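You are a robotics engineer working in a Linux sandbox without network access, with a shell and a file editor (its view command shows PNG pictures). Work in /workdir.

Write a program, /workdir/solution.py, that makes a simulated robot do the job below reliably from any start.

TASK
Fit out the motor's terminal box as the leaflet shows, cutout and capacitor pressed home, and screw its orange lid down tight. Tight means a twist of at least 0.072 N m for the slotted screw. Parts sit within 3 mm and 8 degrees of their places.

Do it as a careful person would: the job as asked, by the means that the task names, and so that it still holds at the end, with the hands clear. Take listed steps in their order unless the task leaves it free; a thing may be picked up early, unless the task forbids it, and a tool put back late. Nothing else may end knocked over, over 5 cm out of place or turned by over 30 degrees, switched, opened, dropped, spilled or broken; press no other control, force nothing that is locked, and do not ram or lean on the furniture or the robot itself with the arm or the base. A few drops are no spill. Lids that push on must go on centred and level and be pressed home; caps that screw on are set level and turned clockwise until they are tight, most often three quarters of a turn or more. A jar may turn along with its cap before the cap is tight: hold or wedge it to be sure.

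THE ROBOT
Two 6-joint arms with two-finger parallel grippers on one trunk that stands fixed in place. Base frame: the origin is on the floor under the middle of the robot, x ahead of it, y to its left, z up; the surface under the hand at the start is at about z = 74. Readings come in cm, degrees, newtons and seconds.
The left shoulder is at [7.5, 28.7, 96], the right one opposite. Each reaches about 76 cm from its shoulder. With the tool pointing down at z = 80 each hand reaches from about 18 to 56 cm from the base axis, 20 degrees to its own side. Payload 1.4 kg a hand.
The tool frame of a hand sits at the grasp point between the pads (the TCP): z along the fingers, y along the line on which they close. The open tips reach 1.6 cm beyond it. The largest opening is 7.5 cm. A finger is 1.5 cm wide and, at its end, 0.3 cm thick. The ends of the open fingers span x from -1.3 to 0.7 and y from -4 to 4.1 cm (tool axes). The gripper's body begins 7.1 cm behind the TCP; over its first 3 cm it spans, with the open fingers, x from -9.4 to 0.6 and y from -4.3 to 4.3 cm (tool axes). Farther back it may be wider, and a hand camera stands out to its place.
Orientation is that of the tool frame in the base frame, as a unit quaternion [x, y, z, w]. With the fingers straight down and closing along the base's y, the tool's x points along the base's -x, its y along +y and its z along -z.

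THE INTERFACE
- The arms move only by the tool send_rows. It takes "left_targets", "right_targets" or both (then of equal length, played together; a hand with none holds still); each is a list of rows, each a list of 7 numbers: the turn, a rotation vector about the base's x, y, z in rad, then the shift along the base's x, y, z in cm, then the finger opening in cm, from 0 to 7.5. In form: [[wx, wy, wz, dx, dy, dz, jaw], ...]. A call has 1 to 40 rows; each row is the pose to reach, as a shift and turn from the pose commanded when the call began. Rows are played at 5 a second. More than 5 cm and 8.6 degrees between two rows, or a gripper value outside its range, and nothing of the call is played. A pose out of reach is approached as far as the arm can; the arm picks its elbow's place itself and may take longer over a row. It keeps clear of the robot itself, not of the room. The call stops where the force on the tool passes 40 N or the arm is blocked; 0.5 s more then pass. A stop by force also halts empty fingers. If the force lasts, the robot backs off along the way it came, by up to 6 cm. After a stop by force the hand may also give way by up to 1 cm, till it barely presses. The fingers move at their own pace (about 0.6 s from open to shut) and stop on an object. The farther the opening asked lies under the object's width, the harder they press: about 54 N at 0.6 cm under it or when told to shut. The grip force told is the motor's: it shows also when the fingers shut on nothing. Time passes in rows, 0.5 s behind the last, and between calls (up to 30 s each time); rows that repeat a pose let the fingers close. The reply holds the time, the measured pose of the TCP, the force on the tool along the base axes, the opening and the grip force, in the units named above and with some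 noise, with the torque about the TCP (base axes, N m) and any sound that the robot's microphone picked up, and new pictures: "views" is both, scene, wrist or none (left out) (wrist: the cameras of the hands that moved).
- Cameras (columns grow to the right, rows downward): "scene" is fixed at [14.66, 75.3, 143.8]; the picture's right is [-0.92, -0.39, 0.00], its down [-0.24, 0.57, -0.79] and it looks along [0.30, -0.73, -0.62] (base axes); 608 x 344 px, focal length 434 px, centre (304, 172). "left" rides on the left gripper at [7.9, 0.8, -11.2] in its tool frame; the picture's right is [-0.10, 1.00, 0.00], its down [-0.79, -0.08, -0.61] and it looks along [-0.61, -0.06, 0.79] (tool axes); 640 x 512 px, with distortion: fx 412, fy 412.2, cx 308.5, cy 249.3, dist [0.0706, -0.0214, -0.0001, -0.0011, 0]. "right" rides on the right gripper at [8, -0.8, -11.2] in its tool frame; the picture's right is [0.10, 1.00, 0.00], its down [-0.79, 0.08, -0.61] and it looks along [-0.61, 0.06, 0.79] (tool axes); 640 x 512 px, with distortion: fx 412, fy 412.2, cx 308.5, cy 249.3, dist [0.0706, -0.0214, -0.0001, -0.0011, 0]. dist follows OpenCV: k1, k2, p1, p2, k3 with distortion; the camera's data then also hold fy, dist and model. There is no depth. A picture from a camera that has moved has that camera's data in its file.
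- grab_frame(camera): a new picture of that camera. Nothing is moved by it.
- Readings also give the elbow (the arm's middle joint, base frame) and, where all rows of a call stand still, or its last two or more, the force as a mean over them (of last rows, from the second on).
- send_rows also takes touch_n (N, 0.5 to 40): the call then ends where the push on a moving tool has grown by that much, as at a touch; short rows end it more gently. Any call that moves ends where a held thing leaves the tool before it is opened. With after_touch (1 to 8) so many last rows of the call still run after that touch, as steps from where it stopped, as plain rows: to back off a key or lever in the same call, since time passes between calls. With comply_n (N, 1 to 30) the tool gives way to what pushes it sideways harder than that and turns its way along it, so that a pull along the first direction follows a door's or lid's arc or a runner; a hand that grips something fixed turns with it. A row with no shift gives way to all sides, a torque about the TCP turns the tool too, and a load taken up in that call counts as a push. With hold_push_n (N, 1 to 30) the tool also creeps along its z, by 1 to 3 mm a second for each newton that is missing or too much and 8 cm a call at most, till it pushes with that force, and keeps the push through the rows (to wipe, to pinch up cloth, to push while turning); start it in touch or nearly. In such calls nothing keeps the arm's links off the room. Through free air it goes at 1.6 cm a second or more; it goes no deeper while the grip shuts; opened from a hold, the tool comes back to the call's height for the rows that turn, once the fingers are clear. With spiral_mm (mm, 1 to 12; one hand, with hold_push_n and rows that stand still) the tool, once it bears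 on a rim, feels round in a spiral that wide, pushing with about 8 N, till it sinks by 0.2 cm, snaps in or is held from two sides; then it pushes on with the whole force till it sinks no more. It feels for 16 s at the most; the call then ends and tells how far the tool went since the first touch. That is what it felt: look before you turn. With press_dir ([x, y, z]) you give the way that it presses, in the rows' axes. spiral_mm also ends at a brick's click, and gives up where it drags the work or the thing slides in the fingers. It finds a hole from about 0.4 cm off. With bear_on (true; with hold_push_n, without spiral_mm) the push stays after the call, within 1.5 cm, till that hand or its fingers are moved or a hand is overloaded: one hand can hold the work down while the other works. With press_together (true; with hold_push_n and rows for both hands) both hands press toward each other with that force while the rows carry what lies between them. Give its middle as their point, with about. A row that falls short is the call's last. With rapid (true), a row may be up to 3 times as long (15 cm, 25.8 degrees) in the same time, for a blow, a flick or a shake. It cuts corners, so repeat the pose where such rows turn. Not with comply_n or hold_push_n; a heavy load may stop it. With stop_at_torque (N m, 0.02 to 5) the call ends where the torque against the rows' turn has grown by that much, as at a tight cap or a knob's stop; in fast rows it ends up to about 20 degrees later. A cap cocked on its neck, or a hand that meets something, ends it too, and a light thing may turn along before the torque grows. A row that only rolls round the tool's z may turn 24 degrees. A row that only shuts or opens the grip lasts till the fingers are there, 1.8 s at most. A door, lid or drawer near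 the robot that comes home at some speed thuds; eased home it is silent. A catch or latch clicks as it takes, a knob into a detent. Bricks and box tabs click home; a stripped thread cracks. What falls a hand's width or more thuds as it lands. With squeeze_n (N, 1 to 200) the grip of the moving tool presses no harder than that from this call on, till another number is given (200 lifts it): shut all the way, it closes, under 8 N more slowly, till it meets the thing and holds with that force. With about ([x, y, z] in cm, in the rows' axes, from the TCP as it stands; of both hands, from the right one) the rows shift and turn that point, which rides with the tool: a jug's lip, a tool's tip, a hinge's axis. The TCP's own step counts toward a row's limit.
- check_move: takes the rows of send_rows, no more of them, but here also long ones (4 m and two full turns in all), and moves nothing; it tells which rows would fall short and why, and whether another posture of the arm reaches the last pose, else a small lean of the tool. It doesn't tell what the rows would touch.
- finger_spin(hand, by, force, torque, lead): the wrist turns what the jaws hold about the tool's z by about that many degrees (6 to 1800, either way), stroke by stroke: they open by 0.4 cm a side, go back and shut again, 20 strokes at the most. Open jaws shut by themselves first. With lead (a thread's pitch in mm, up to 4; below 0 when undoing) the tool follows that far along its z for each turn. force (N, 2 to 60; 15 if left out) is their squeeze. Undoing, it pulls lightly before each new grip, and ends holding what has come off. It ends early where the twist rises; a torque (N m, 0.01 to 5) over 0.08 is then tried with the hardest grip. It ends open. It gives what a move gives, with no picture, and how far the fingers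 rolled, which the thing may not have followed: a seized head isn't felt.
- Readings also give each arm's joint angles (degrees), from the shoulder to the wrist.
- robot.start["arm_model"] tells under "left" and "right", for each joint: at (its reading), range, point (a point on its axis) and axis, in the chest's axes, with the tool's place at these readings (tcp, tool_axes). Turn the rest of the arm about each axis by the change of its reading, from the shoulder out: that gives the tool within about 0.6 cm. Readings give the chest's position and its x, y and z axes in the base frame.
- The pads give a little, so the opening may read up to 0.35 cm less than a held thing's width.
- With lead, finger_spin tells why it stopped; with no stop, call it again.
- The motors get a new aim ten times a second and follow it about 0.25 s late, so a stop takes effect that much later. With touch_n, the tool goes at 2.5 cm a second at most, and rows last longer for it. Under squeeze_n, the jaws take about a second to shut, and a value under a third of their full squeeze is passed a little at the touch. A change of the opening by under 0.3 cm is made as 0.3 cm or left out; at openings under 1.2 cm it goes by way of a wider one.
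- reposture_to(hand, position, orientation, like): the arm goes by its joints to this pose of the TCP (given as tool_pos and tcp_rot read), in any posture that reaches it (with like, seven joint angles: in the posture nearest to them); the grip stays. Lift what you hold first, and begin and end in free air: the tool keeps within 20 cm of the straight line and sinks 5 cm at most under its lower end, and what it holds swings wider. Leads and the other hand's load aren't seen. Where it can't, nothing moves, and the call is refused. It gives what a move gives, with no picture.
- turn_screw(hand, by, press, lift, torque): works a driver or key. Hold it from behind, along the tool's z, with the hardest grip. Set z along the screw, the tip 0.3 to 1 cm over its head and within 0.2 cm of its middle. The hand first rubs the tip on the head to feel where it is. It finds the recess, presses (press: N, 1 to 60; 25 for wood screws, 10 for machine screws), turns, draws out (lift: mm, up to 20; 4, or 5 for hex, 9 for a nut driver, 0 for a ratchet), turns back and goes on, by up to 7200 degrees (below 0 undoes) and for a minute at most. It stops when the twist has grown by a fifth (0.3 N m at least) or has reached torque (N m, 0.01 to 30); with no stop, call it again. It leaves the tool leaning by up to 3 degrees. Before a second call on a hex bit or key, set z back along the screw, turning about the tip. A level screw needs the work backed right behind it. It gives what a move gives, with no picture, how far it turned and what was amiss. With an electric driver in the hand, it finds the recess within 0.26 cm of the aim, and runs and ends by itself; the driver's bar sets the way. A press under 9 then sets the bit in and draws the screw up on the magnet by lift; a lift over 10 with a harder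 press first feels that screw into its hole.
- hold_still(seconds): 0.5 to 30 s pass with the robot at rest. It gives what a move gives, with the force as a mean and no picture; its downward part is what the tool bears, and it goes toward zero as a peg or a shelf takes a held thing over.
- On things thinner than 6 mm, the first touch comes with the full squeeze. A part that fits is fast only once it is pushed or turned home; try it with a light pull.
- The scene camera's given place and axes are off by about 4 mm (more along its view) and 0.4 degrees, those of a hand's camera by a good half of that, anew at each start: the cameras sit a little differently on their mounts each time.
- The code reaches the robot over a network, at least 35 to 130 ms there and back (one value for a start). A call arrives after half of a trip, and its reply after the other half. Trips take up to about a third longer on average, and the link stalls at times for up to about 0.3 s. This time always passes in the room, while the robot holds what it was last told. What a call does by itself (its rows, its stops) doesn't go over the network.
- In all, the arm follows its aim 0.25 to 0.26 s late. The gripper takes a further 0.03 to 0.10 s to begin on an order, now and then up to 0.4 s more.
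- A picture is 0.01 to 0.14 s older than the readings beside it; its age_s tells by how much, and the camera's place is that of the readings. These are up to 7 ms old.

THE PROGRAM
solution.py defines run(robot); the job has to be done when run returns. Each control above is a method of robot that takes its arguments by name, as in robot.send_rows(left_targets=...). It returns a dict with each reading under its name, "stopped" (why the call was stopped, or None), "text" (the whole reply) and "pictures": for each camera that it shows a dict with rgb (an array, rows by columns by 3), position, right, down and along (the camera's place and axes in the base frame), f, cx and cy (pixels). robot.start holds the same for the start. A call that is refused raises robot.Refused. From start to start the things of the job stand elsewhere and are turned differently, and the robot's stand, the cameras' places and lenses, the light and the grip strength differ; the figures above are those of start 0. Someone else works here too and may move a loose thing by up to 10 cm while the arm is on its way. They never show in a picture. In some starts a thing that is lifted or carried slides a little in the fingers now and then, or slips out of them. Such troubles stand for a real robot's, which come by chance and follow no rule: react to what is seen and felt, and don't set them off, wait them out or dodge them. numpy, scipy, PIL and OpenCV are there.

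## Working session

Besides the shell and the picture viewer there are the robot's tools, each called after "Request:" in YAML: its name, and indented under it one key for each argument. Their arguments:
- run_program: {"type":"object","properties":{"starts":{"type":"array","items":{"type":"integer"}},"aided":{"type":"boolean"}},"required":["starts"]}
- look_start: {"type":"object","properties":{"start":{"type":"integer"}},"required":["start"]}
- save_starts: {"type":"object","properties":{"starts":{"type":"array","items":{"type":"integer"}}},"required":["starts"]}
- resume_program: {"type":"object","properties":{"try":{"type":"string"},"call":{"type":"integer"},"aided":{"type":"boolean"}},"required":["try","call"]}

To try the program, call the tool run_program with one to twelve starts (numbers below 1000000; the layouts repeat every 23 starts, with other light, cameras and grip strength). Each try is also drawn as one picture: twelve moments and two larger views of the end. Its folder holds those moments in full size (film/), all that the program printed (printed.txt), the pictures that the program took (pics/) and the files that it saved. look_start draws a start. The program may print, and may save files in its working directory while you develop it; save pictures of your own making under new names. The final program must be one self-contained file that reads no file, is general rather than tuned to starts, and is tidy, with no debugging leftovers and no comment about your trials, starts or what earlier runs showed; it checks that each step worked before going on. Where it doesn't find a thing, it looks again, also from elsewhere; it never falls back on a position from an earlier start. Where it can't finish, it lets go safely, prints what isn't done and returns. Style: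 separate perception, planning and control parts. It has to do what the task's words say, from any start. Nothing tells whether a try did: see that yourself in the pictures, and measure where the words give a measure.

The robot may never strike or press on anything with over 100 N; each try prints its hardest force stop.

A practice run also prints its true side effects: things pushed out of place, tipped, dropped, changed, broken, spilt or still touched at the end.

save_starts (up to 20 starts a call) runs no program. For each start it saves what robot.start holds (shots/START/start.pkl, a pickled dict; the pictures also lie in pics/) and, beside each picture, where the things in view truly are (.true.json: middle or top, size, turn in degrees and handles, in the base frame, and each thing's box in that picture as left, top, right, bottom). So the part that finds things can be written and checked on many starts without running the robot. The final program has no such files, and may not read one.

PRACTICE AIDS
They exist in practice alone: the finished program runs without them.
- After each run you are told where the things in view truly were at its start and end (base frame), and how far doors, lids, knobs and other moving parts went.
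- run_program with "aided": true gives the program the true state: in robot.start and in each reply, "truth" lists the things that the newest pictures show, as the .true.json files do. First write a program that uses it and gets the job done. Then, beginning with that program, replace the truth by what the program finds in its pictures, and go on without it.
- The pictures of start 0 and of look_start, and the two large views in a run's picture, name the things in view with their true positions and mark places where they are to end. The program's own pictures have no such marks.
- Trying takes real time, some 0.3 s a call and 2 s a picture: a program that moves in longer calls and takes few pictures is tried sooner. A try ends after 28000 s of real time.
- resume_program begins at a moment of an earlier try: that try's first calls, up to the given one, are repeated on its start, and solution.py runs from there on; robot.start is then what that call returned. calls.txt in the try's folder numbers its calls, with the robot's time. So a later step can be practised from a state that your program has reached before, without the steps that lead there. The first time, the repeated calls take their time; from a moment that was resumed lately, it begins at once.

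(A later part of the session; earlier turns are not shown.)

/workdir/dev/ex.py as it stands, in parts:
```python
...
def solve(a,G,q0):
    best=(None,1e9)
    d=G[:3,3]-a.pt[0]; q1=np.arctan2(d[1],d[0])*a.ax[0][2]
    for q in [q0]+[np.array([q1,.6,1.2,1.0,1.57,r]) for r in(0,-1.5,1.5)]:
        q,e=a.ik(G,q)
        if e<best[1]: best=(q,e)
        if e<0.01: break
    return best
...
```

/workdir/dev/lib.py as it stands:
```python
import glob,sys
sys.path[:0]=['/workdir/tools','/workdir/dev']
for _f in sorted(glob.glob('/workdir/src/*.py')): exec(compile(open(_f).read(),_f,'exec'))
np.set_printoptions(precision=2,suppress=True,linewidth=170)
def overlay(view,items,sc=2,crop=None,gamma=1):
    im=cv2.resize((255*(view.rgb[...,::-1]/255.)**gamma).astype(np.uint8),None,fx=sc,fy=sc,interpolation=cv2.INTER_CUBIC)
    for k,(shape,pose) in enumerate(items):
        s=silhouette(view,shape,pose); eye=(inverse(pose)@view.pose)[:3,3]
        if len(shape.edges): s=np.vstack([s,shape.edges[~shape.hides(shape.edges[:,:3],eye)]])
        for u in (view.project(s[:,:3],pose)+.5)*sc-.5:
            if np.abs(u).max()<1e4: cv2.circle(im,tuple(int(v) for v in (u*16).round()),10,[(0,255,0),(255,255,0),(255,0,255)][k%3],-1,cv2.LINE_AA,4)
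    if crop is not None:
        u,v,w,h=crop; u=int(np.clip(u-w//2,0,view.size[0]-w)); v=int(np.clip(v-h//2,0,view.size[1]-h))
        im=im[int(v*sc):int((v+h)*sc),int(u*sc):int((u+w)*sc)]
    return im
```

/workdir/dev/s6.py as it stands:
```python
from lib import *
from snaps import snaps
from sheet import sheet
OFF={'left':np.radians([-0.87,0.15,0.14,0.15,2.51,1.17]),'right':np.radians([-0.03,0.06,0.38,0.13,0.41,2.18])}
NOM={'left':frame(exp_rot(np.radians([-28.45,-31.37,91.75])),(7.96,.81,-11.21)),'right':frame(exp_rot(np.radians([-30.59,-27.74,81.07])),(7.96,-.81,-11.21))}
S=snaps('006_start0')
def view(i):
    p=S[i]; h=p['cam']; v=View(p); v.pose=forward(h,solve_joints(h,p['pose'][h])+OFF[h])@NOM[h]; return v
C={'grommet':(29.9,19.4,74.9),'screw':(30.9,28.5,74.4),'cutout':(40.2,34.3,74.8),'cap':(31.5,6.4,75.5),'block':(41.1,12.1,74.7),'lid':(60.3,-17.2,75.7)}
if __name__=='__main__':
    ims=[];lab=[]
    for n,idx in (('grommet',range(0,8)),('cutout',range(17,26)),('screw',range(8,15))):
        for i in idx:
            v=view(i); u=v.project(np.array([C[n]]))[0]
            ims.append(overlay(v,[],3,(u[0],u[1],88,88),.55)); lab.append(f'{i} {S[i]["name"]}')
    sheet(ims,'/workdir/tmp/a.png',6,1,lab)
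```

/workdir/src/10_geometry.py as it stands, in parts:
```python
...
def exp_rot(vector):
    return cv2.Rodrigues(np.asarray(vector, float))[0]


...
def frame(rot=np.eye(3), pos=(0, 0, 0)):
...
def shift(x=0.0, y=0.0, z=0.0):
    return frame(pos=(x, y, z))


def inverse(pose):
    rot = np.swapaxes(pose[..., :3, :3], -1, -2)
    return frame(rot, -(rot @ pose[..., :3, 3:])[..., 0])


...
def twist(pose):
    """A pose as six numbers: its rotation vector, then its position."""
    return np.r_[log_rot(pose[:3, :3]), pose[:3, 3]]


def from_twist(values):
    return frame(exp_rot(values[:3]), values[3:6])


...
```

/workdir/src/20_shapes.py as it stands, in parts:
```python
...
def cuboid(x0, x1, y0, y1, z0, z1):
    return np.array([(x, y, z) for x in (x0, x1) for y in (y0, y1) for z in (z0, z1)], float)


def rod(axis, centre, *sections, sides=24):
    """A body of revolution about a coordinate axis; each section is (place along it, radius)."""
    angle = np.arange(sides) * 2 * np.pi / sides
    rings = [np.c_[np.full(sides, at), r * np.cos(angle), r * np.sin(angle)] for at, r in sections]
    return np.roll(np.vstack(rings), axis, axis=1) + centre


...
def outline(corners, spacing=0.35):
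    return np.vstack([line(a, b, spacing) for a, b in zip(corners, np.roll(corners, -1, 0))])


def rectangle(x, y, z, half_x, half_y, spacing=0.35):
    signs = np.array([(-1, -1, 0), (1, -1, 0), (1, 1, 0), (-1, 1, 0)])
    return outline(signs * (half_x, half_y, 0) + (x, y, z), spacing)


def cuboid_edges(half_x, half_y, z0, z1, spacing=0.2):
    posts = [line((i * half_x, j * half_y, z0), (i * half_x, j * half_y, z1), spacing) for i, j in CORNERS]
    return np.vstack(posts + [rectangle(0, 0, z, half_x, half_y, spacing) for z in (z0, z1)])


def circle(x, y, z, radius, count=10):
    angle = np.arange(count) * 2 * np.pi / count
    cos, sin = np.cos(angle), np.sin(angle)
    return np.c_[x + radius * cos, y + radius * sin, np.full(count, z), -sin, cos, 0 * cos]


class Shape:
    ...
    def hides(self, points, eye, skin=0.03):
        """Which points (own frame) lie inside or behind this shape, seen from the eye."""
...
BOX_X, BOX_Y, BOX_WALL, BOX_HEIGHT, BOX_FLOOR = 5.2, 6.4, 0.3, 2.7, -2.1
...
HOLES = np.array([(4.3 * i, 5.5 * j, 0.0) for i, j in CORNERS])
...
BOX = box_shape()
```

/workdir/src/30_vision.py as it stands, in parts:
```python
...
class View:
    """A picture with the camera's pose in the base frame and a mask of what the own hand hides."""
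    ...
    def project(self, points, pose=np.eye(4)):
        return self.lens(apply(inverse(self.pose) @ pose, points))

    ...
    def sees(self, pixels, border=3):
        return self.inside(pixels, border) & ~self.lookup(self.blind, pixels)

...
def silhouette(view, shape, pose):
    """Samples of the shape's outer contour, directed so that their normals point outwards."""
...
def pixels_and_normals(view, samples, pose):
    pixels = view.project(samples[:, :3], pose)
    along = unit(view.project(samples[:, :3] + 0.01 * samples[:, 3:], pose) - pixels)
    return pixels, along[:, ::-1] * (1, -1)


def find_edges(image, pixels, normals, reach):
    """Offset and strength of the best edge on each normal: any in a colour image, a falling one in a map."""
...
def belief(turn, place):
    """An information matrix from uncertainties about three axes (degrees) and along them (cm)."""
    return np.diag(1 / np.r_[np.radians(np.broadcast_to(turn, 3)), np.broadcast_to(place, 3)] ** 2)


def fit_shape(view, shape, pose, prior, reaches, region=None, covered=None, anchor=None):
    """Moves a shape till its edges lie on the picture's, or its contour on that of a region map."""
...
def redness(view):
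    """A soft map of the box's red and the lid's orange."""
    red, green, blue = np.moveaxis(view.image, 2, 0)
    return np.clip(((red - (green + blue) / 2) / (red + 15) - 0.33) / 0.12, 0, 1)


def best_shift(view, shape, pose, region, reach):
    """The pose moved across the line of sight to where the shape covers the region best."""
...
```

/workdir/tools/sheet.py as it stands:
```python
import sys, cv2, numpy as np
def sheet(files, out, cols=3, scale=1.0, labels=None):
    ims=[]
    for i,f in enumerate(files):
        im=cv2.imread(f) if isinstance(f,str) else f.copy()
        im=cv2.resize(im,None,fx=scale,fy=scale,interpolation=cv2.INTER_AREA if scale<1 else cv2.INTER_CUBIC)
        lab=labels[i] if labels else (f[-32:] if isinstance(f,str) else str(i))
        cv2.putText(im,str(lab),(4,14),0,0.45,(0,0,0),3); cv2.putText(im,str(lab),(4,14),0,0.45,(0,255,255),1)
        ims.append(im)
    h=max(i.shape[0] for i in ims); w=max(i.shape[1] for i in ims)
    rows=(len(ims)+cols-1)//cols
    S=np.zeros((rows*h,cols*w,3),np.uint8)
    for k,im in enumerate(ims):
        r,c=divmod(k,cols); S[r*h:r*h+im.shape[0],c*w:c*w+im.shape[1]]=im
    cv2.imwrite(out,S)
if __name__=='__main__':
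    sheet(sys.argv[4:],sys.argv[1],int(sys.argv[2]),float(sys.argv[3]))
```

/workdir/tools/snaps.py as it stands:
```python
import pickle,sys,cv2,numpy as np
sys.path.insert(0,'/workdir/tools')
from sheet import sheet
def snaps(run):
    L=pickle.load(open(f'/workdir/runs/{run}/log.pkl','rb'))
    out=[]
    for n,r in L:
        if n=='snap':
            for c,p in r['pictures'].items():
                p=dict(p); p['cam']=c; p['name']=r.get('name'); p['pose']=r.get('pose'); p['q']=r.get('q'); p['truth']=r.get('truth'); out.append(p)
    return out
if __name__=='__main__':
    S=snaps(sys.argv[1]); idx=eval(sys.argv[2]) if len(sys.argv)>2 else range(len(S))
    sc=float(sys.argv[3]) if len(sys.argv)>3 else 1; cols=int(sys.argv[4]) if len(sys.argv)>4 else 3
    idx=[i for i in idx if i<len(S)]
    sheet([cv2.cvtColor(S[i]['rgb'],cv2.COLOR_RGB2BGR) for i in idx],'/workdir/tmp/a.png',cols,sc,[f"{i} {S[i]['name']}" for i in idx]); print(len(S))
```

View /workdir/tmp/a.png

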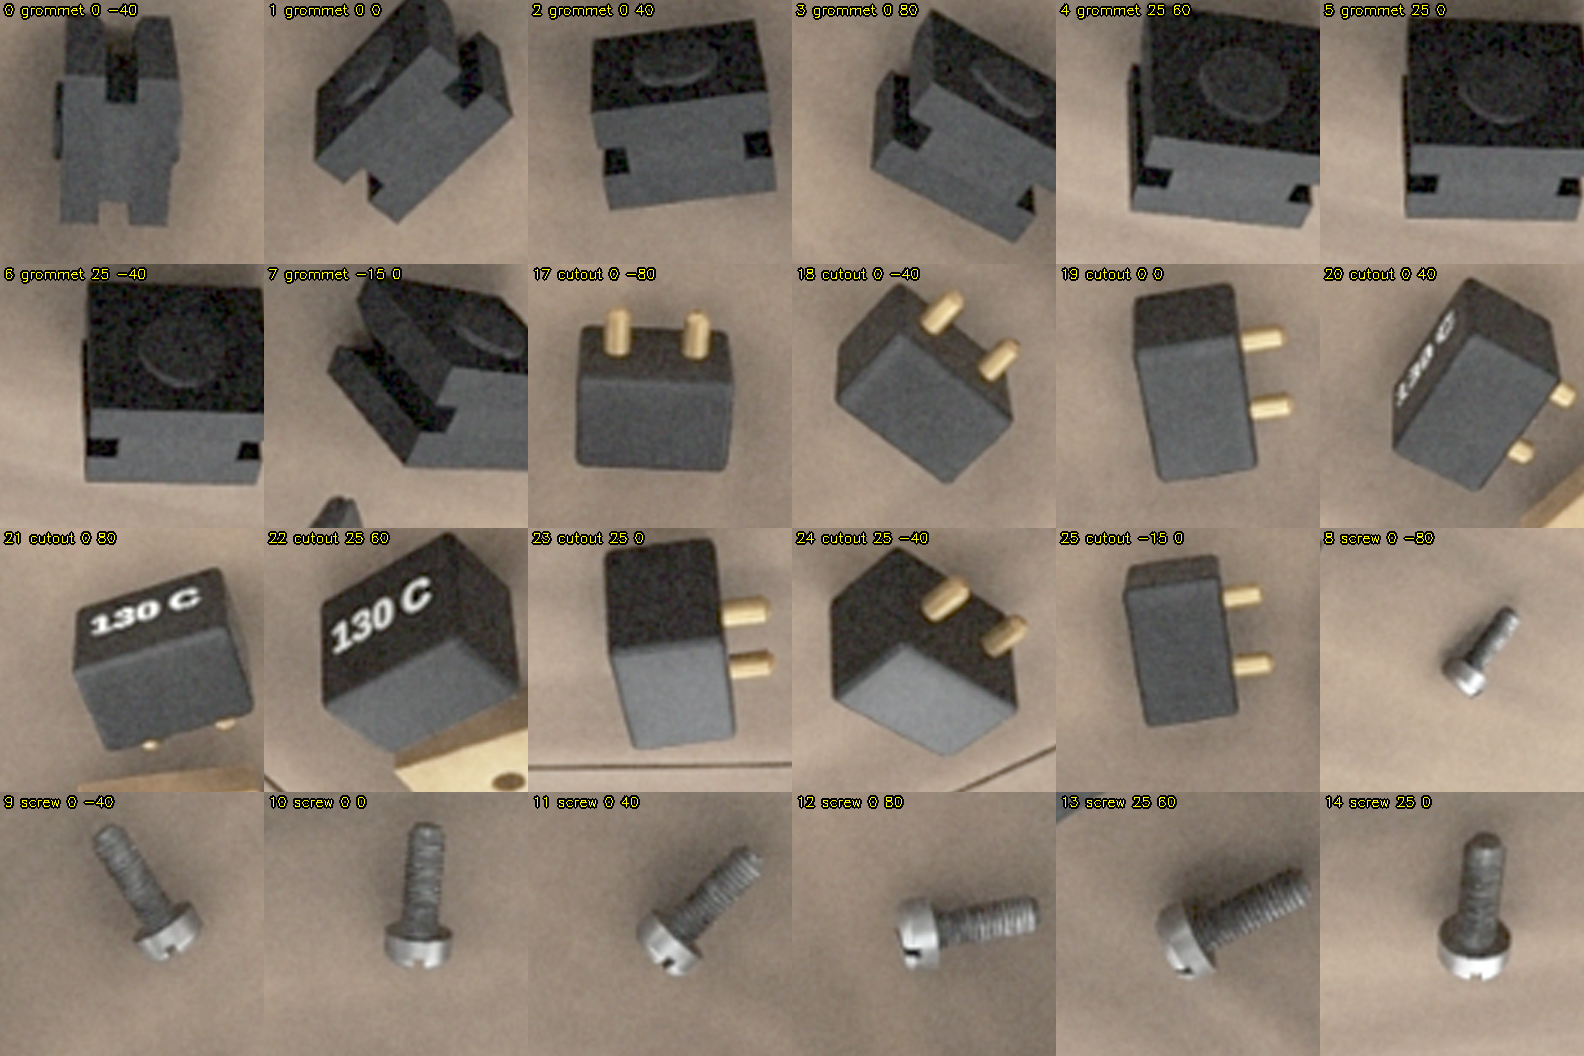

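```bash
cd /workdir; cat > dev/measure.py <<'E'
from s6 import *
from scipy.spatial import cKDTree
def samples_of(v,sh,pose):
    s=silhouette(v,sh,pose)
    if len(sh.edges):
        eye=(inverse(pose)@v.pose)[:3,3]; s=np.vstack([s,sh.edges[~sh.hides(sh.edges[:,:3],eye)]])
    return s
def measure(views,poses,fn,P,free,reaches=(3,2,2,2),prior=belief(1.5,.3)):
    P=dict(P); poses=list(poses); anchors=list(poses)
    for reach in reaches:
        sh=fn(**P); H=np.eye(len(free))/.1**2; g=np.zeros(len(free))
        alt=[fn(**{**P,k:P[k]+.01}) for k in free]; shares=[]
        for i,v in enumerate(views):
            f=fit_shape(v,sh,poses[i],prior,(reach,reach),anchor=anchors[i]); poses[i]=f.pose; shares.append(f.share)
            s=samples_of(v,sh,f.pose); px,nn=pixels_and_normals(v,s,f.pose); ok=v.sees(px); s,px,nn=s[ok],px[ok],nn[ok]
            off,st=find_edges(v.image,px,nn,reach)
            w=(st>5)*np.minimum(st/15,1)/(1+(off/.5)**2)
            Jp=np.stack([np.sum((v.project(s[:,:3],f.pose@from_twist(d))-px)*nn,1) for d in 1e-3*np.eye(6)],1)*1e3
            Jq=[]
            for a in alt:
                t=samples_of(v,a,f.pose)
                d,j=cKDTree(np.c_[t[:,:3],np.abs(t[:,3:])*.5]).query(np.c_[s[:,:3],np.abs(s[:,3:])*.5])
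                dd=t[j,:3]-s[:,:3]; dd-=t[j,3:]*np.sum(dd*t[j,3:],1)[:,None]
                Jq.append(np.where(np.linalg.norm(dd,axis=1)<.025,np.sum((v.project(s[:,:3]+dd,f.pose)-px)*nn,1)/.01,0))
            Jq=np.array(Jq).T
            A=Jp.T@(Jp*w[:,None])+prior; B=Jp.T@(Jq*w[:,None])
            H+=Jq.T@(Jq*w[:,None])-B.T@np.linalg.solve(A,B)
            g+=Jq.T@(w*off)-B.T@np.linalg.solve(A,Jp.T@(w*off)-prior@twist(inverse(anchors[i])@f.pose))
        for k,d in zip(free,np.linalg.solve(H,g)): P[k]+=d
    print({k:round(P[k],3) for k in P},'sd',np.sqrt(np.diag(np.linalg.inv(H))).round(3),'share',np.array(shares))
    return P,poses
def blind(v,h):
    m=np.zeros((512,640),np.uint8)
    pts=[(194,198),(218,198),(222,450),(322,450),(322,390),(425,380),(408,178),(436,178),(500,272),(640,360),(640,512),(0,512),(0,395),(130,274)] if h=='left' else [(186,178),(210,178),(190,385),(310,395),(310,450),(405,450),(405,196),(432,196),(500,280),(640,400),(640,512),(0,512),(0,340),(130,245)]
    cv2.fillPoly(m,[np.array(pts)],1); v.blind=m>0; return v
def show(views,poses,sh,size,sc,out='a',cols=5):
    sheet([overlay(v,[(sh,p)],sc,(*v.project(p[None,:3,3])[0],size,size),.6) for v,p in zip(views,poses)],f'/workdir/tmp/{out}.png',cols,1,['']*len(views))
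def start(v,sh,pose,region,reach=30):
    p=best_shift(v,sh,pose,region,reach); return fit_shape(v,sh,p,belief(3,.5),(8,5,3),region).pose
def dark(v,k=.55):
    g=v.image.max(2); ref=np.median(g[:380]); return np.clip((k*ref-g)/(.2*ref)+.5,0,1)
def grey(v):
    r,g,b=np.moveaxis(v.image,2,0); c=(r-b)/(r+b+20); ref=np.median(c[:380]); return np.clip((.55*ref-c)/(.3*ref)+.5,0,1)
def grommet(w,h,t,g,c,d):
    so=[cuboid(-w,w,s*g,s*t,-h,h) for s in(-1,1)]+[cuboid(-c,c,-g,g,-h+.3,h)]+[rod(1,(0,0,.15),(-d,.5),(d,.5))]
    top=np.array([(-w,-t),(w,-t),(w,-g),(c,-g),(c,g),(w,g),(w,t),(-w,t),(-w,g),(-c,g),(-c,-g),(-w,-g)])
    return Shape(so,[outline(np.c_[top,np.full(12,h)],.1)],.1)
def cutout(a,b,top,bot,pin,r,e):
    so=[cuboid(-a,a,-b,b,bot,top)]+[rod(2,(s*e,0,0),(pin,r*.8),(pin+.04,r),(bot,r),sides=12) for s in(-1,1)]
    return Shape(so,[cuboid_edges(a-.02,b-.02,bot+.02,top-.02,.12)],.1)
def screw(R,hh,r,L):
    return Shape([rod(2,(0,0,0),(0,R),(hh-.05,R),(hh,R-.05)),rod(2,(0,0,0),(-L,r-.06),(-L+.07,r),(0,r))],[],.07)
def block(a,b,h,e):
    return Shape([cuboid(-a,a,-b,b,-h,h)],[cuboid_edges(a-.02,b-.02,-h+.02,h-.02,.15)]+[circle(s*e,0,h,.2,10) for s in(-1,1)],.12)
def cap(r,a,b):
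    return Shape([rod(0,(0,0,0),(a,r-.1),(a+.1,r),(b-.1,r),(b,r-.1),sides=48)],[],.12)
def lid(a,b,t,ha,hb,ta,tb,h,ex,ey,r):
    hood=np.vstack([cuboid(-ha,ha,-hb,hb,t,t),cuboid(-ta,ta,-tb,tb,h,h)])
    return Shape([cuboid(-a,a,-b,b,0,t),hood],[rectangle(0,0,t,a,b),rectangle(0,0,t,ha,hb),rectangle(0,0,h,ta,tb)]+[circle(i*ex,j*ey,t,r,12) for i,j in CORNERS],.3)
if __name__=='__main__':
    V=lambda idx:[blind(view(i),S[i]['cam']) for i in idx]
    allims=[]
    jobs=[('grommet',range(0,8),grommet,dict(w=1.05,h=.95,t=.62,g=.19,c=.7,d=.7),'whtgcd',frame(rz(-162+90),(29.9,19.4,74.95)),grey,100,3),
      ('cutout',range(17,26),cutout,dict(a=1,b=.8,top=.95,bot=-.35,pin=-.95,r=.15,e=.5),['a','b','bot','pin','r','e'],None,grey,100,3),
      ('screw',range(9,17),screw,dict(R=.43,hh=.35,r=.24,L=1.45),['R','hh','r','L'],None,grey,75,4),
      ('block',[32],block,dict(a=1.9,b=.8,h=.75,e=.7),['b','h','e'],frame(rz(88),(41.1,12.1,74.75)),grey,150,2),
      ('cap',range(26,31),cap,dict(r=1.45,a=-3.1,b=2.4),['r','b'],frame(rz(4),(31.5,6.4,75.45)),grey,200,1.5),
      ('lid',range(34,37),lid,dict(a=6.4,b=5.2,t=.4,ha=4.2,hb=2.6,ta=4.1,tb=2.5,h=3.4,ex=5.5,ey=4.3,r=.28),['t','ha','hb','ta','tb','h','ex','ey','r'],frame(rz(174),(60.3,-17.2,74)),redness,400,.75)]
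    for n,idx,fn,P,free,pose,reg,size,sc in jobs:
        views=V(idx); sh=fn(**P)
        c=[pose] if pose is not None else [frame(rz(y)@rx(90),(40.2,34.3,74.8)) for y in (-170,10,-80,100)] if n=='cutout' else [frame(rz(y)@ry(80),(30.9,28.5,74.43))@shift(0,0,.55-.55) for y in range(0,360,15)]
        sc_=[sum(fit_shape(v,sh,start(v,sh,p,reg(v)),belief(2,.3),(3,2)).count for v in views[:3]) for p in c]; pose=c[int(np.argmax(sc_))]
        poses=[start(v,sh,pose,reg(v),45) for v in views]
        print(n); P,poses=measure(views,poses,fn,P,list(free))
        allims+=[overlay(v,[(fn(**P),p)],sc,(*v.project(p[None,:3,3])[0],size,size),.6) for v,p in list(zip(views,poses))[:4]]
    sheet(allims,'/workdir/tmp/a.png',5,1,['']*len(allims))
E
time python3 dev/measure.py
```

```text
grommet
{'w': np.float64(1.063), 'h': np.float64(0.935), 't': np.float64(0.711), 'g': np.float64(0.199), 'c': np.float64(0.715), 'd': np.float64(0.816)} sd [0.01 0.01 0.01 0.   0.01 0.01] share [0.88 0.96 0.98 0.99 0.99 0.94 0.91 0.95]
cutout
{'a': np.float64(1.025), 'b': np.float64(0.828), 'top': 0.95, 'bot': np.float64(-0.433), 'pin': np.float64(-0.972), 'r': np.float64(0.149), 'e': np.float64(0.528)} sd [0.   0.01 0.01 0.01 0.01 0.01] share [0.92 0.89 0.93 0.9  0.91 0.91 0.89 0.91 0.93]
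screw
{'R': np.float64(0.475), 'hh': np.float64(0.343), 'r': np.float64(0.255), 'L': np.float64(1.488)} sd [0.01 0.01 0.   0.01] share [0.92 0.98 0.74 0.84 0.28 0.93 0.88 0.84]
block
{'a': 1.9, 'b': np.float64(0.799), 'h': np.float64(0.762), 'e': np.float64(0.676)} sd [0.01 0.02 0.06] share [0.16]
cap
{'r': np.float64(1.447), 'a': -3.1, 'b': np.float64(2.299)} sd [0.01 0.04] share [0.96 0.94 0.58 0.84 0.95]
lid
{'a': 6.4, 'b': 5.2, 't': np.float64(0.316), 'ha': np.float64(4.267), 'hb': np.float64(2.63), 'ta': np.float64(4.09), 'tb': np.float64(2.53), 'h': np.float64(3.286), 'ex': np.float64(5.499), 'ey': np.float64(4.295), 'r': np.float64(0.282)} sd [0.03 0.03 0.02 0.02 0.01 0.03 0.01 0.01 0.01] share [0.5  0.68 0.46]
real	0m8.344s
user	0m8.146s
sys	0m0.294s
```

View /workdir/tmp/a.png

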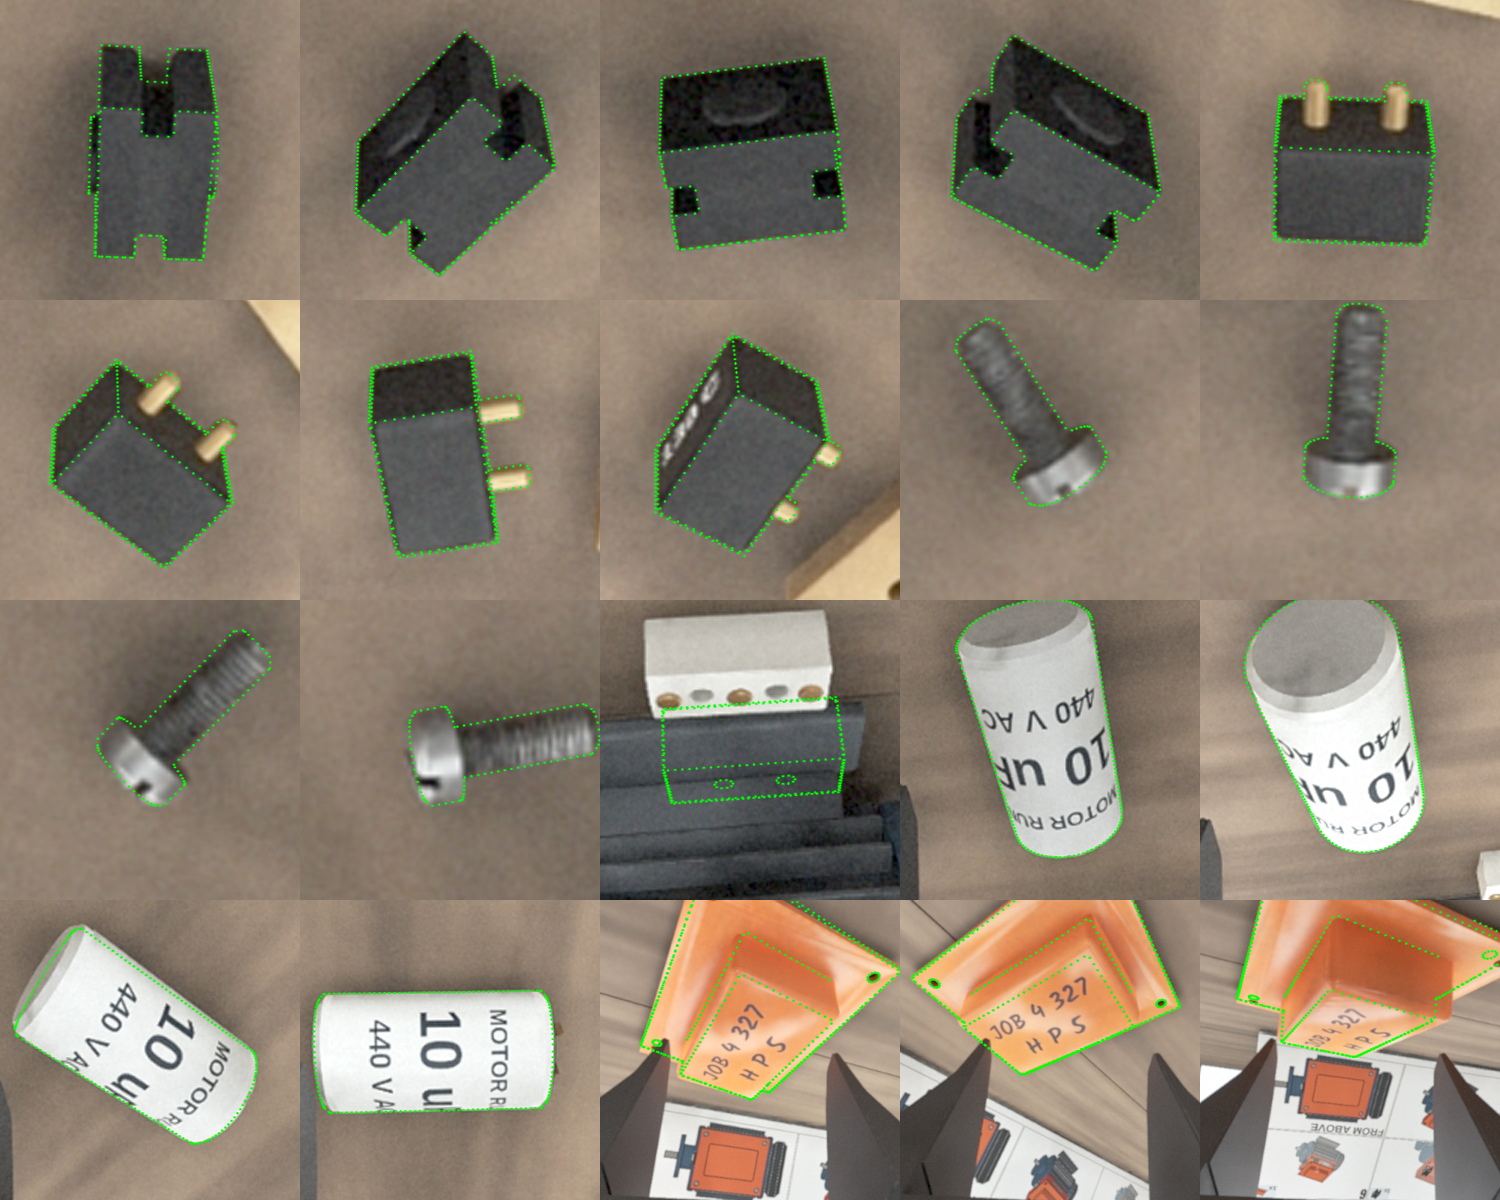

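```bash
cd /workdir; cat >> src/20_shapes.py <<'E'

# A finger in the tool's frame: z, then the x of its two edges and its thickness at that z.
FINGER = np.array([(1.5, -0.52, 0.57, 0.25), (0.1, -1.85, 0.6, 0.49), (-1.3, -3.06, 0.6, 0.75), (-5.0, -5.7, 0.6, 2.3)])
FINGER_ROOT = np.array([FINGER[-1], (-7.1, -9.2, 0.7, 2.7)])
TIP_Z, FULL_OPENING = FINGER[0, 0], 7.5
CAMERA_MOUNT = {
    "left": frame(exp_rot(np.radians([-28.45, -31.37, 91.75])), (7.96, 0.81, -11.21)),
    "right": frame(exp_rot(np.radians([-30.59, -27.74, 81.07])), (7.96, -0.81, -11.21)),
}


def finger_shape(opening, sections=FINGER):
    def corners(side, z, back, front, thickness):
        return [(x, side * (opening / 2 + y), z) for x in (back, front) for y in (max(0, -0.03 * z), thickness)]

    pairs = list(zip(sections[:-1], sections[1:]))
    return Shape([corners(side, *a) + corners(side, *b) for side in (-1, 1) for a, b in pairs], spacing=0.12)


def brick(half_x, half_y, half_z):
    return cuboid(-half_x, half_x, -half_y, half_y, -half_z, half_z)


def block_shape():
    holes = [circle(0, y, 0.75, 0.2, 8) for y in (-0.8, 0.8)]
    return Shape([brick(0.8, 1.9, 0.75)], [cuboid_edges(0.78, 1.88, -0.73, 0.73, 0.15)] + holes, 0.12)


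def cutout_shape():
    pins = [rod(2, (0, y, 0), (-1.22, 0.11), (-1.18, 0.145), (-0.68, 0.145), sides=12) for y in (-0.5, 0.5)]
    return Shape([brick(0.8, 1.0, 0.68)] + pins, [cuboid_edges(0.78, 0.98, -0.66, 0.66, 0.12)], 0.1)


def grommet_shape():
    flanges = [cuboid(-1.05, 1.05, s * 0.2, s * 0.7, -0.94, 0.94) for s in (-1, 1)]
    core = [cuboid(-0.71, 0.71, -0.2, 0.2, -0.64, 0.94), rod(1, (0, 0, 0.15), (-0.8, 0.5), (0.8, 0.5))]
    half = np.array([(1.05, -0.7), (1.05, -0.2), (0.71, -0.2), (0.71, 0.2), (1.05, 0.2), (1.05, 0.7)])
    return Shape(flanges + core, [outline(np.c_[np.vstack([half, -half]), np.full(12, 0.94)], 0.1)], 0.1)


def capacitor_shape():
    return Shape([rod(1, (0, 0, 0), (-2.7, 1.35), (-2.6, 1.45), (2.55, 1.45), (2.7, 1.3), sides=48)], [], 0.12)


LID_PLATE, LID_TOP, HOOD_X, HOOD_Y = 0.4, 3.4, 2.6, 4.2


def lid_shape():
    solids = [cuboid(-BOX_X, BOX_X, -BOX_Y, BOX_Y, 0, LID_PLATE), cuboid(-HOOD_X, HOOD_X, -HOOD_Y, HOOD_Y, 0, LID_TOP)]
    return Shape(solids, [circle(x, y, LID_PLATE, 0.28, 12) for x, y, _ in HOLES], 0.3)


HEAD_RADIUS, HEAD_HEIGHT, SHANK_RADIUS, SHANK_LENGTH = 0.46, 0.33, 0.25, 1.46


def screw_shape():
    head = rod(2, (0, 0, 0), (0, HEAD_RADIUS), (HEAD_HEIGHT - 0.05, HEAD_RADIUS), (HEAD_HEIGHT, HEAD_RADIUS - 0.05))
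    shank = rod(2, (0, 0, 0), (-SHANK_LENGTH, 0.19), (0.07 - SHANK_LENGTH, SHANK_RADIUS), (0, SHANK_RADIUS))
    return Shape([head, shank], [], 0.07)
E
cat > /tmp/t.py <<'E'
import sys; sys.path.insert(0,'/workdir/dev')
from lib import *
from sheet import sheet
import pickle,json
ims=[]
for s,c in ((9,'scene'),(0,'scene'),(2,'scene'),(2,'right')):
    st=pickle.load(open(f'/workdir/shots/{s}/start.pkl','rb')); v=View(st['pictures'][c])
    m=[t for t in json.load(open(f'/workdir/shots/{s}/pics/000_scene.true.json'))['things'] if 'motor' in t['name']][0]
    W=frame(rz(m['yaw']+90),[*m['centre'][:2],88.6])@shift(0,.9,0)
    red=redness(v); P=best_shift(v,BOX,W,red,40); P=fit_shape(v,BOX,P,belief(2,1),(6,3,2),red).pose
    M=Shape([rod(1,(0,0,-8.3),(-7,5.7),(10,5.7)),rod(1,(0,0,-8.3),(-9.6,3.6),(-7,3.6)),rod(1,(0,0,-8.3),(-11.8,.8),(-9,.8)),cuboid(-6.5,6.5,-4.5,4.5,-14.6,-14)],[],.4)
    u=v.project((P@shift(0,0,-7))[None,:3,3])[0]
    n=130 if c=='scene' else 390
    ims.append(overlay(v,[(BOX,P),(M,P)],390/n,(*u,n,n),.6))
sheet(ims,'/workdir/tmp/a.png',4,1,['']*4)
E
python3 /tmp/t.py
```

```text
(no output)
```

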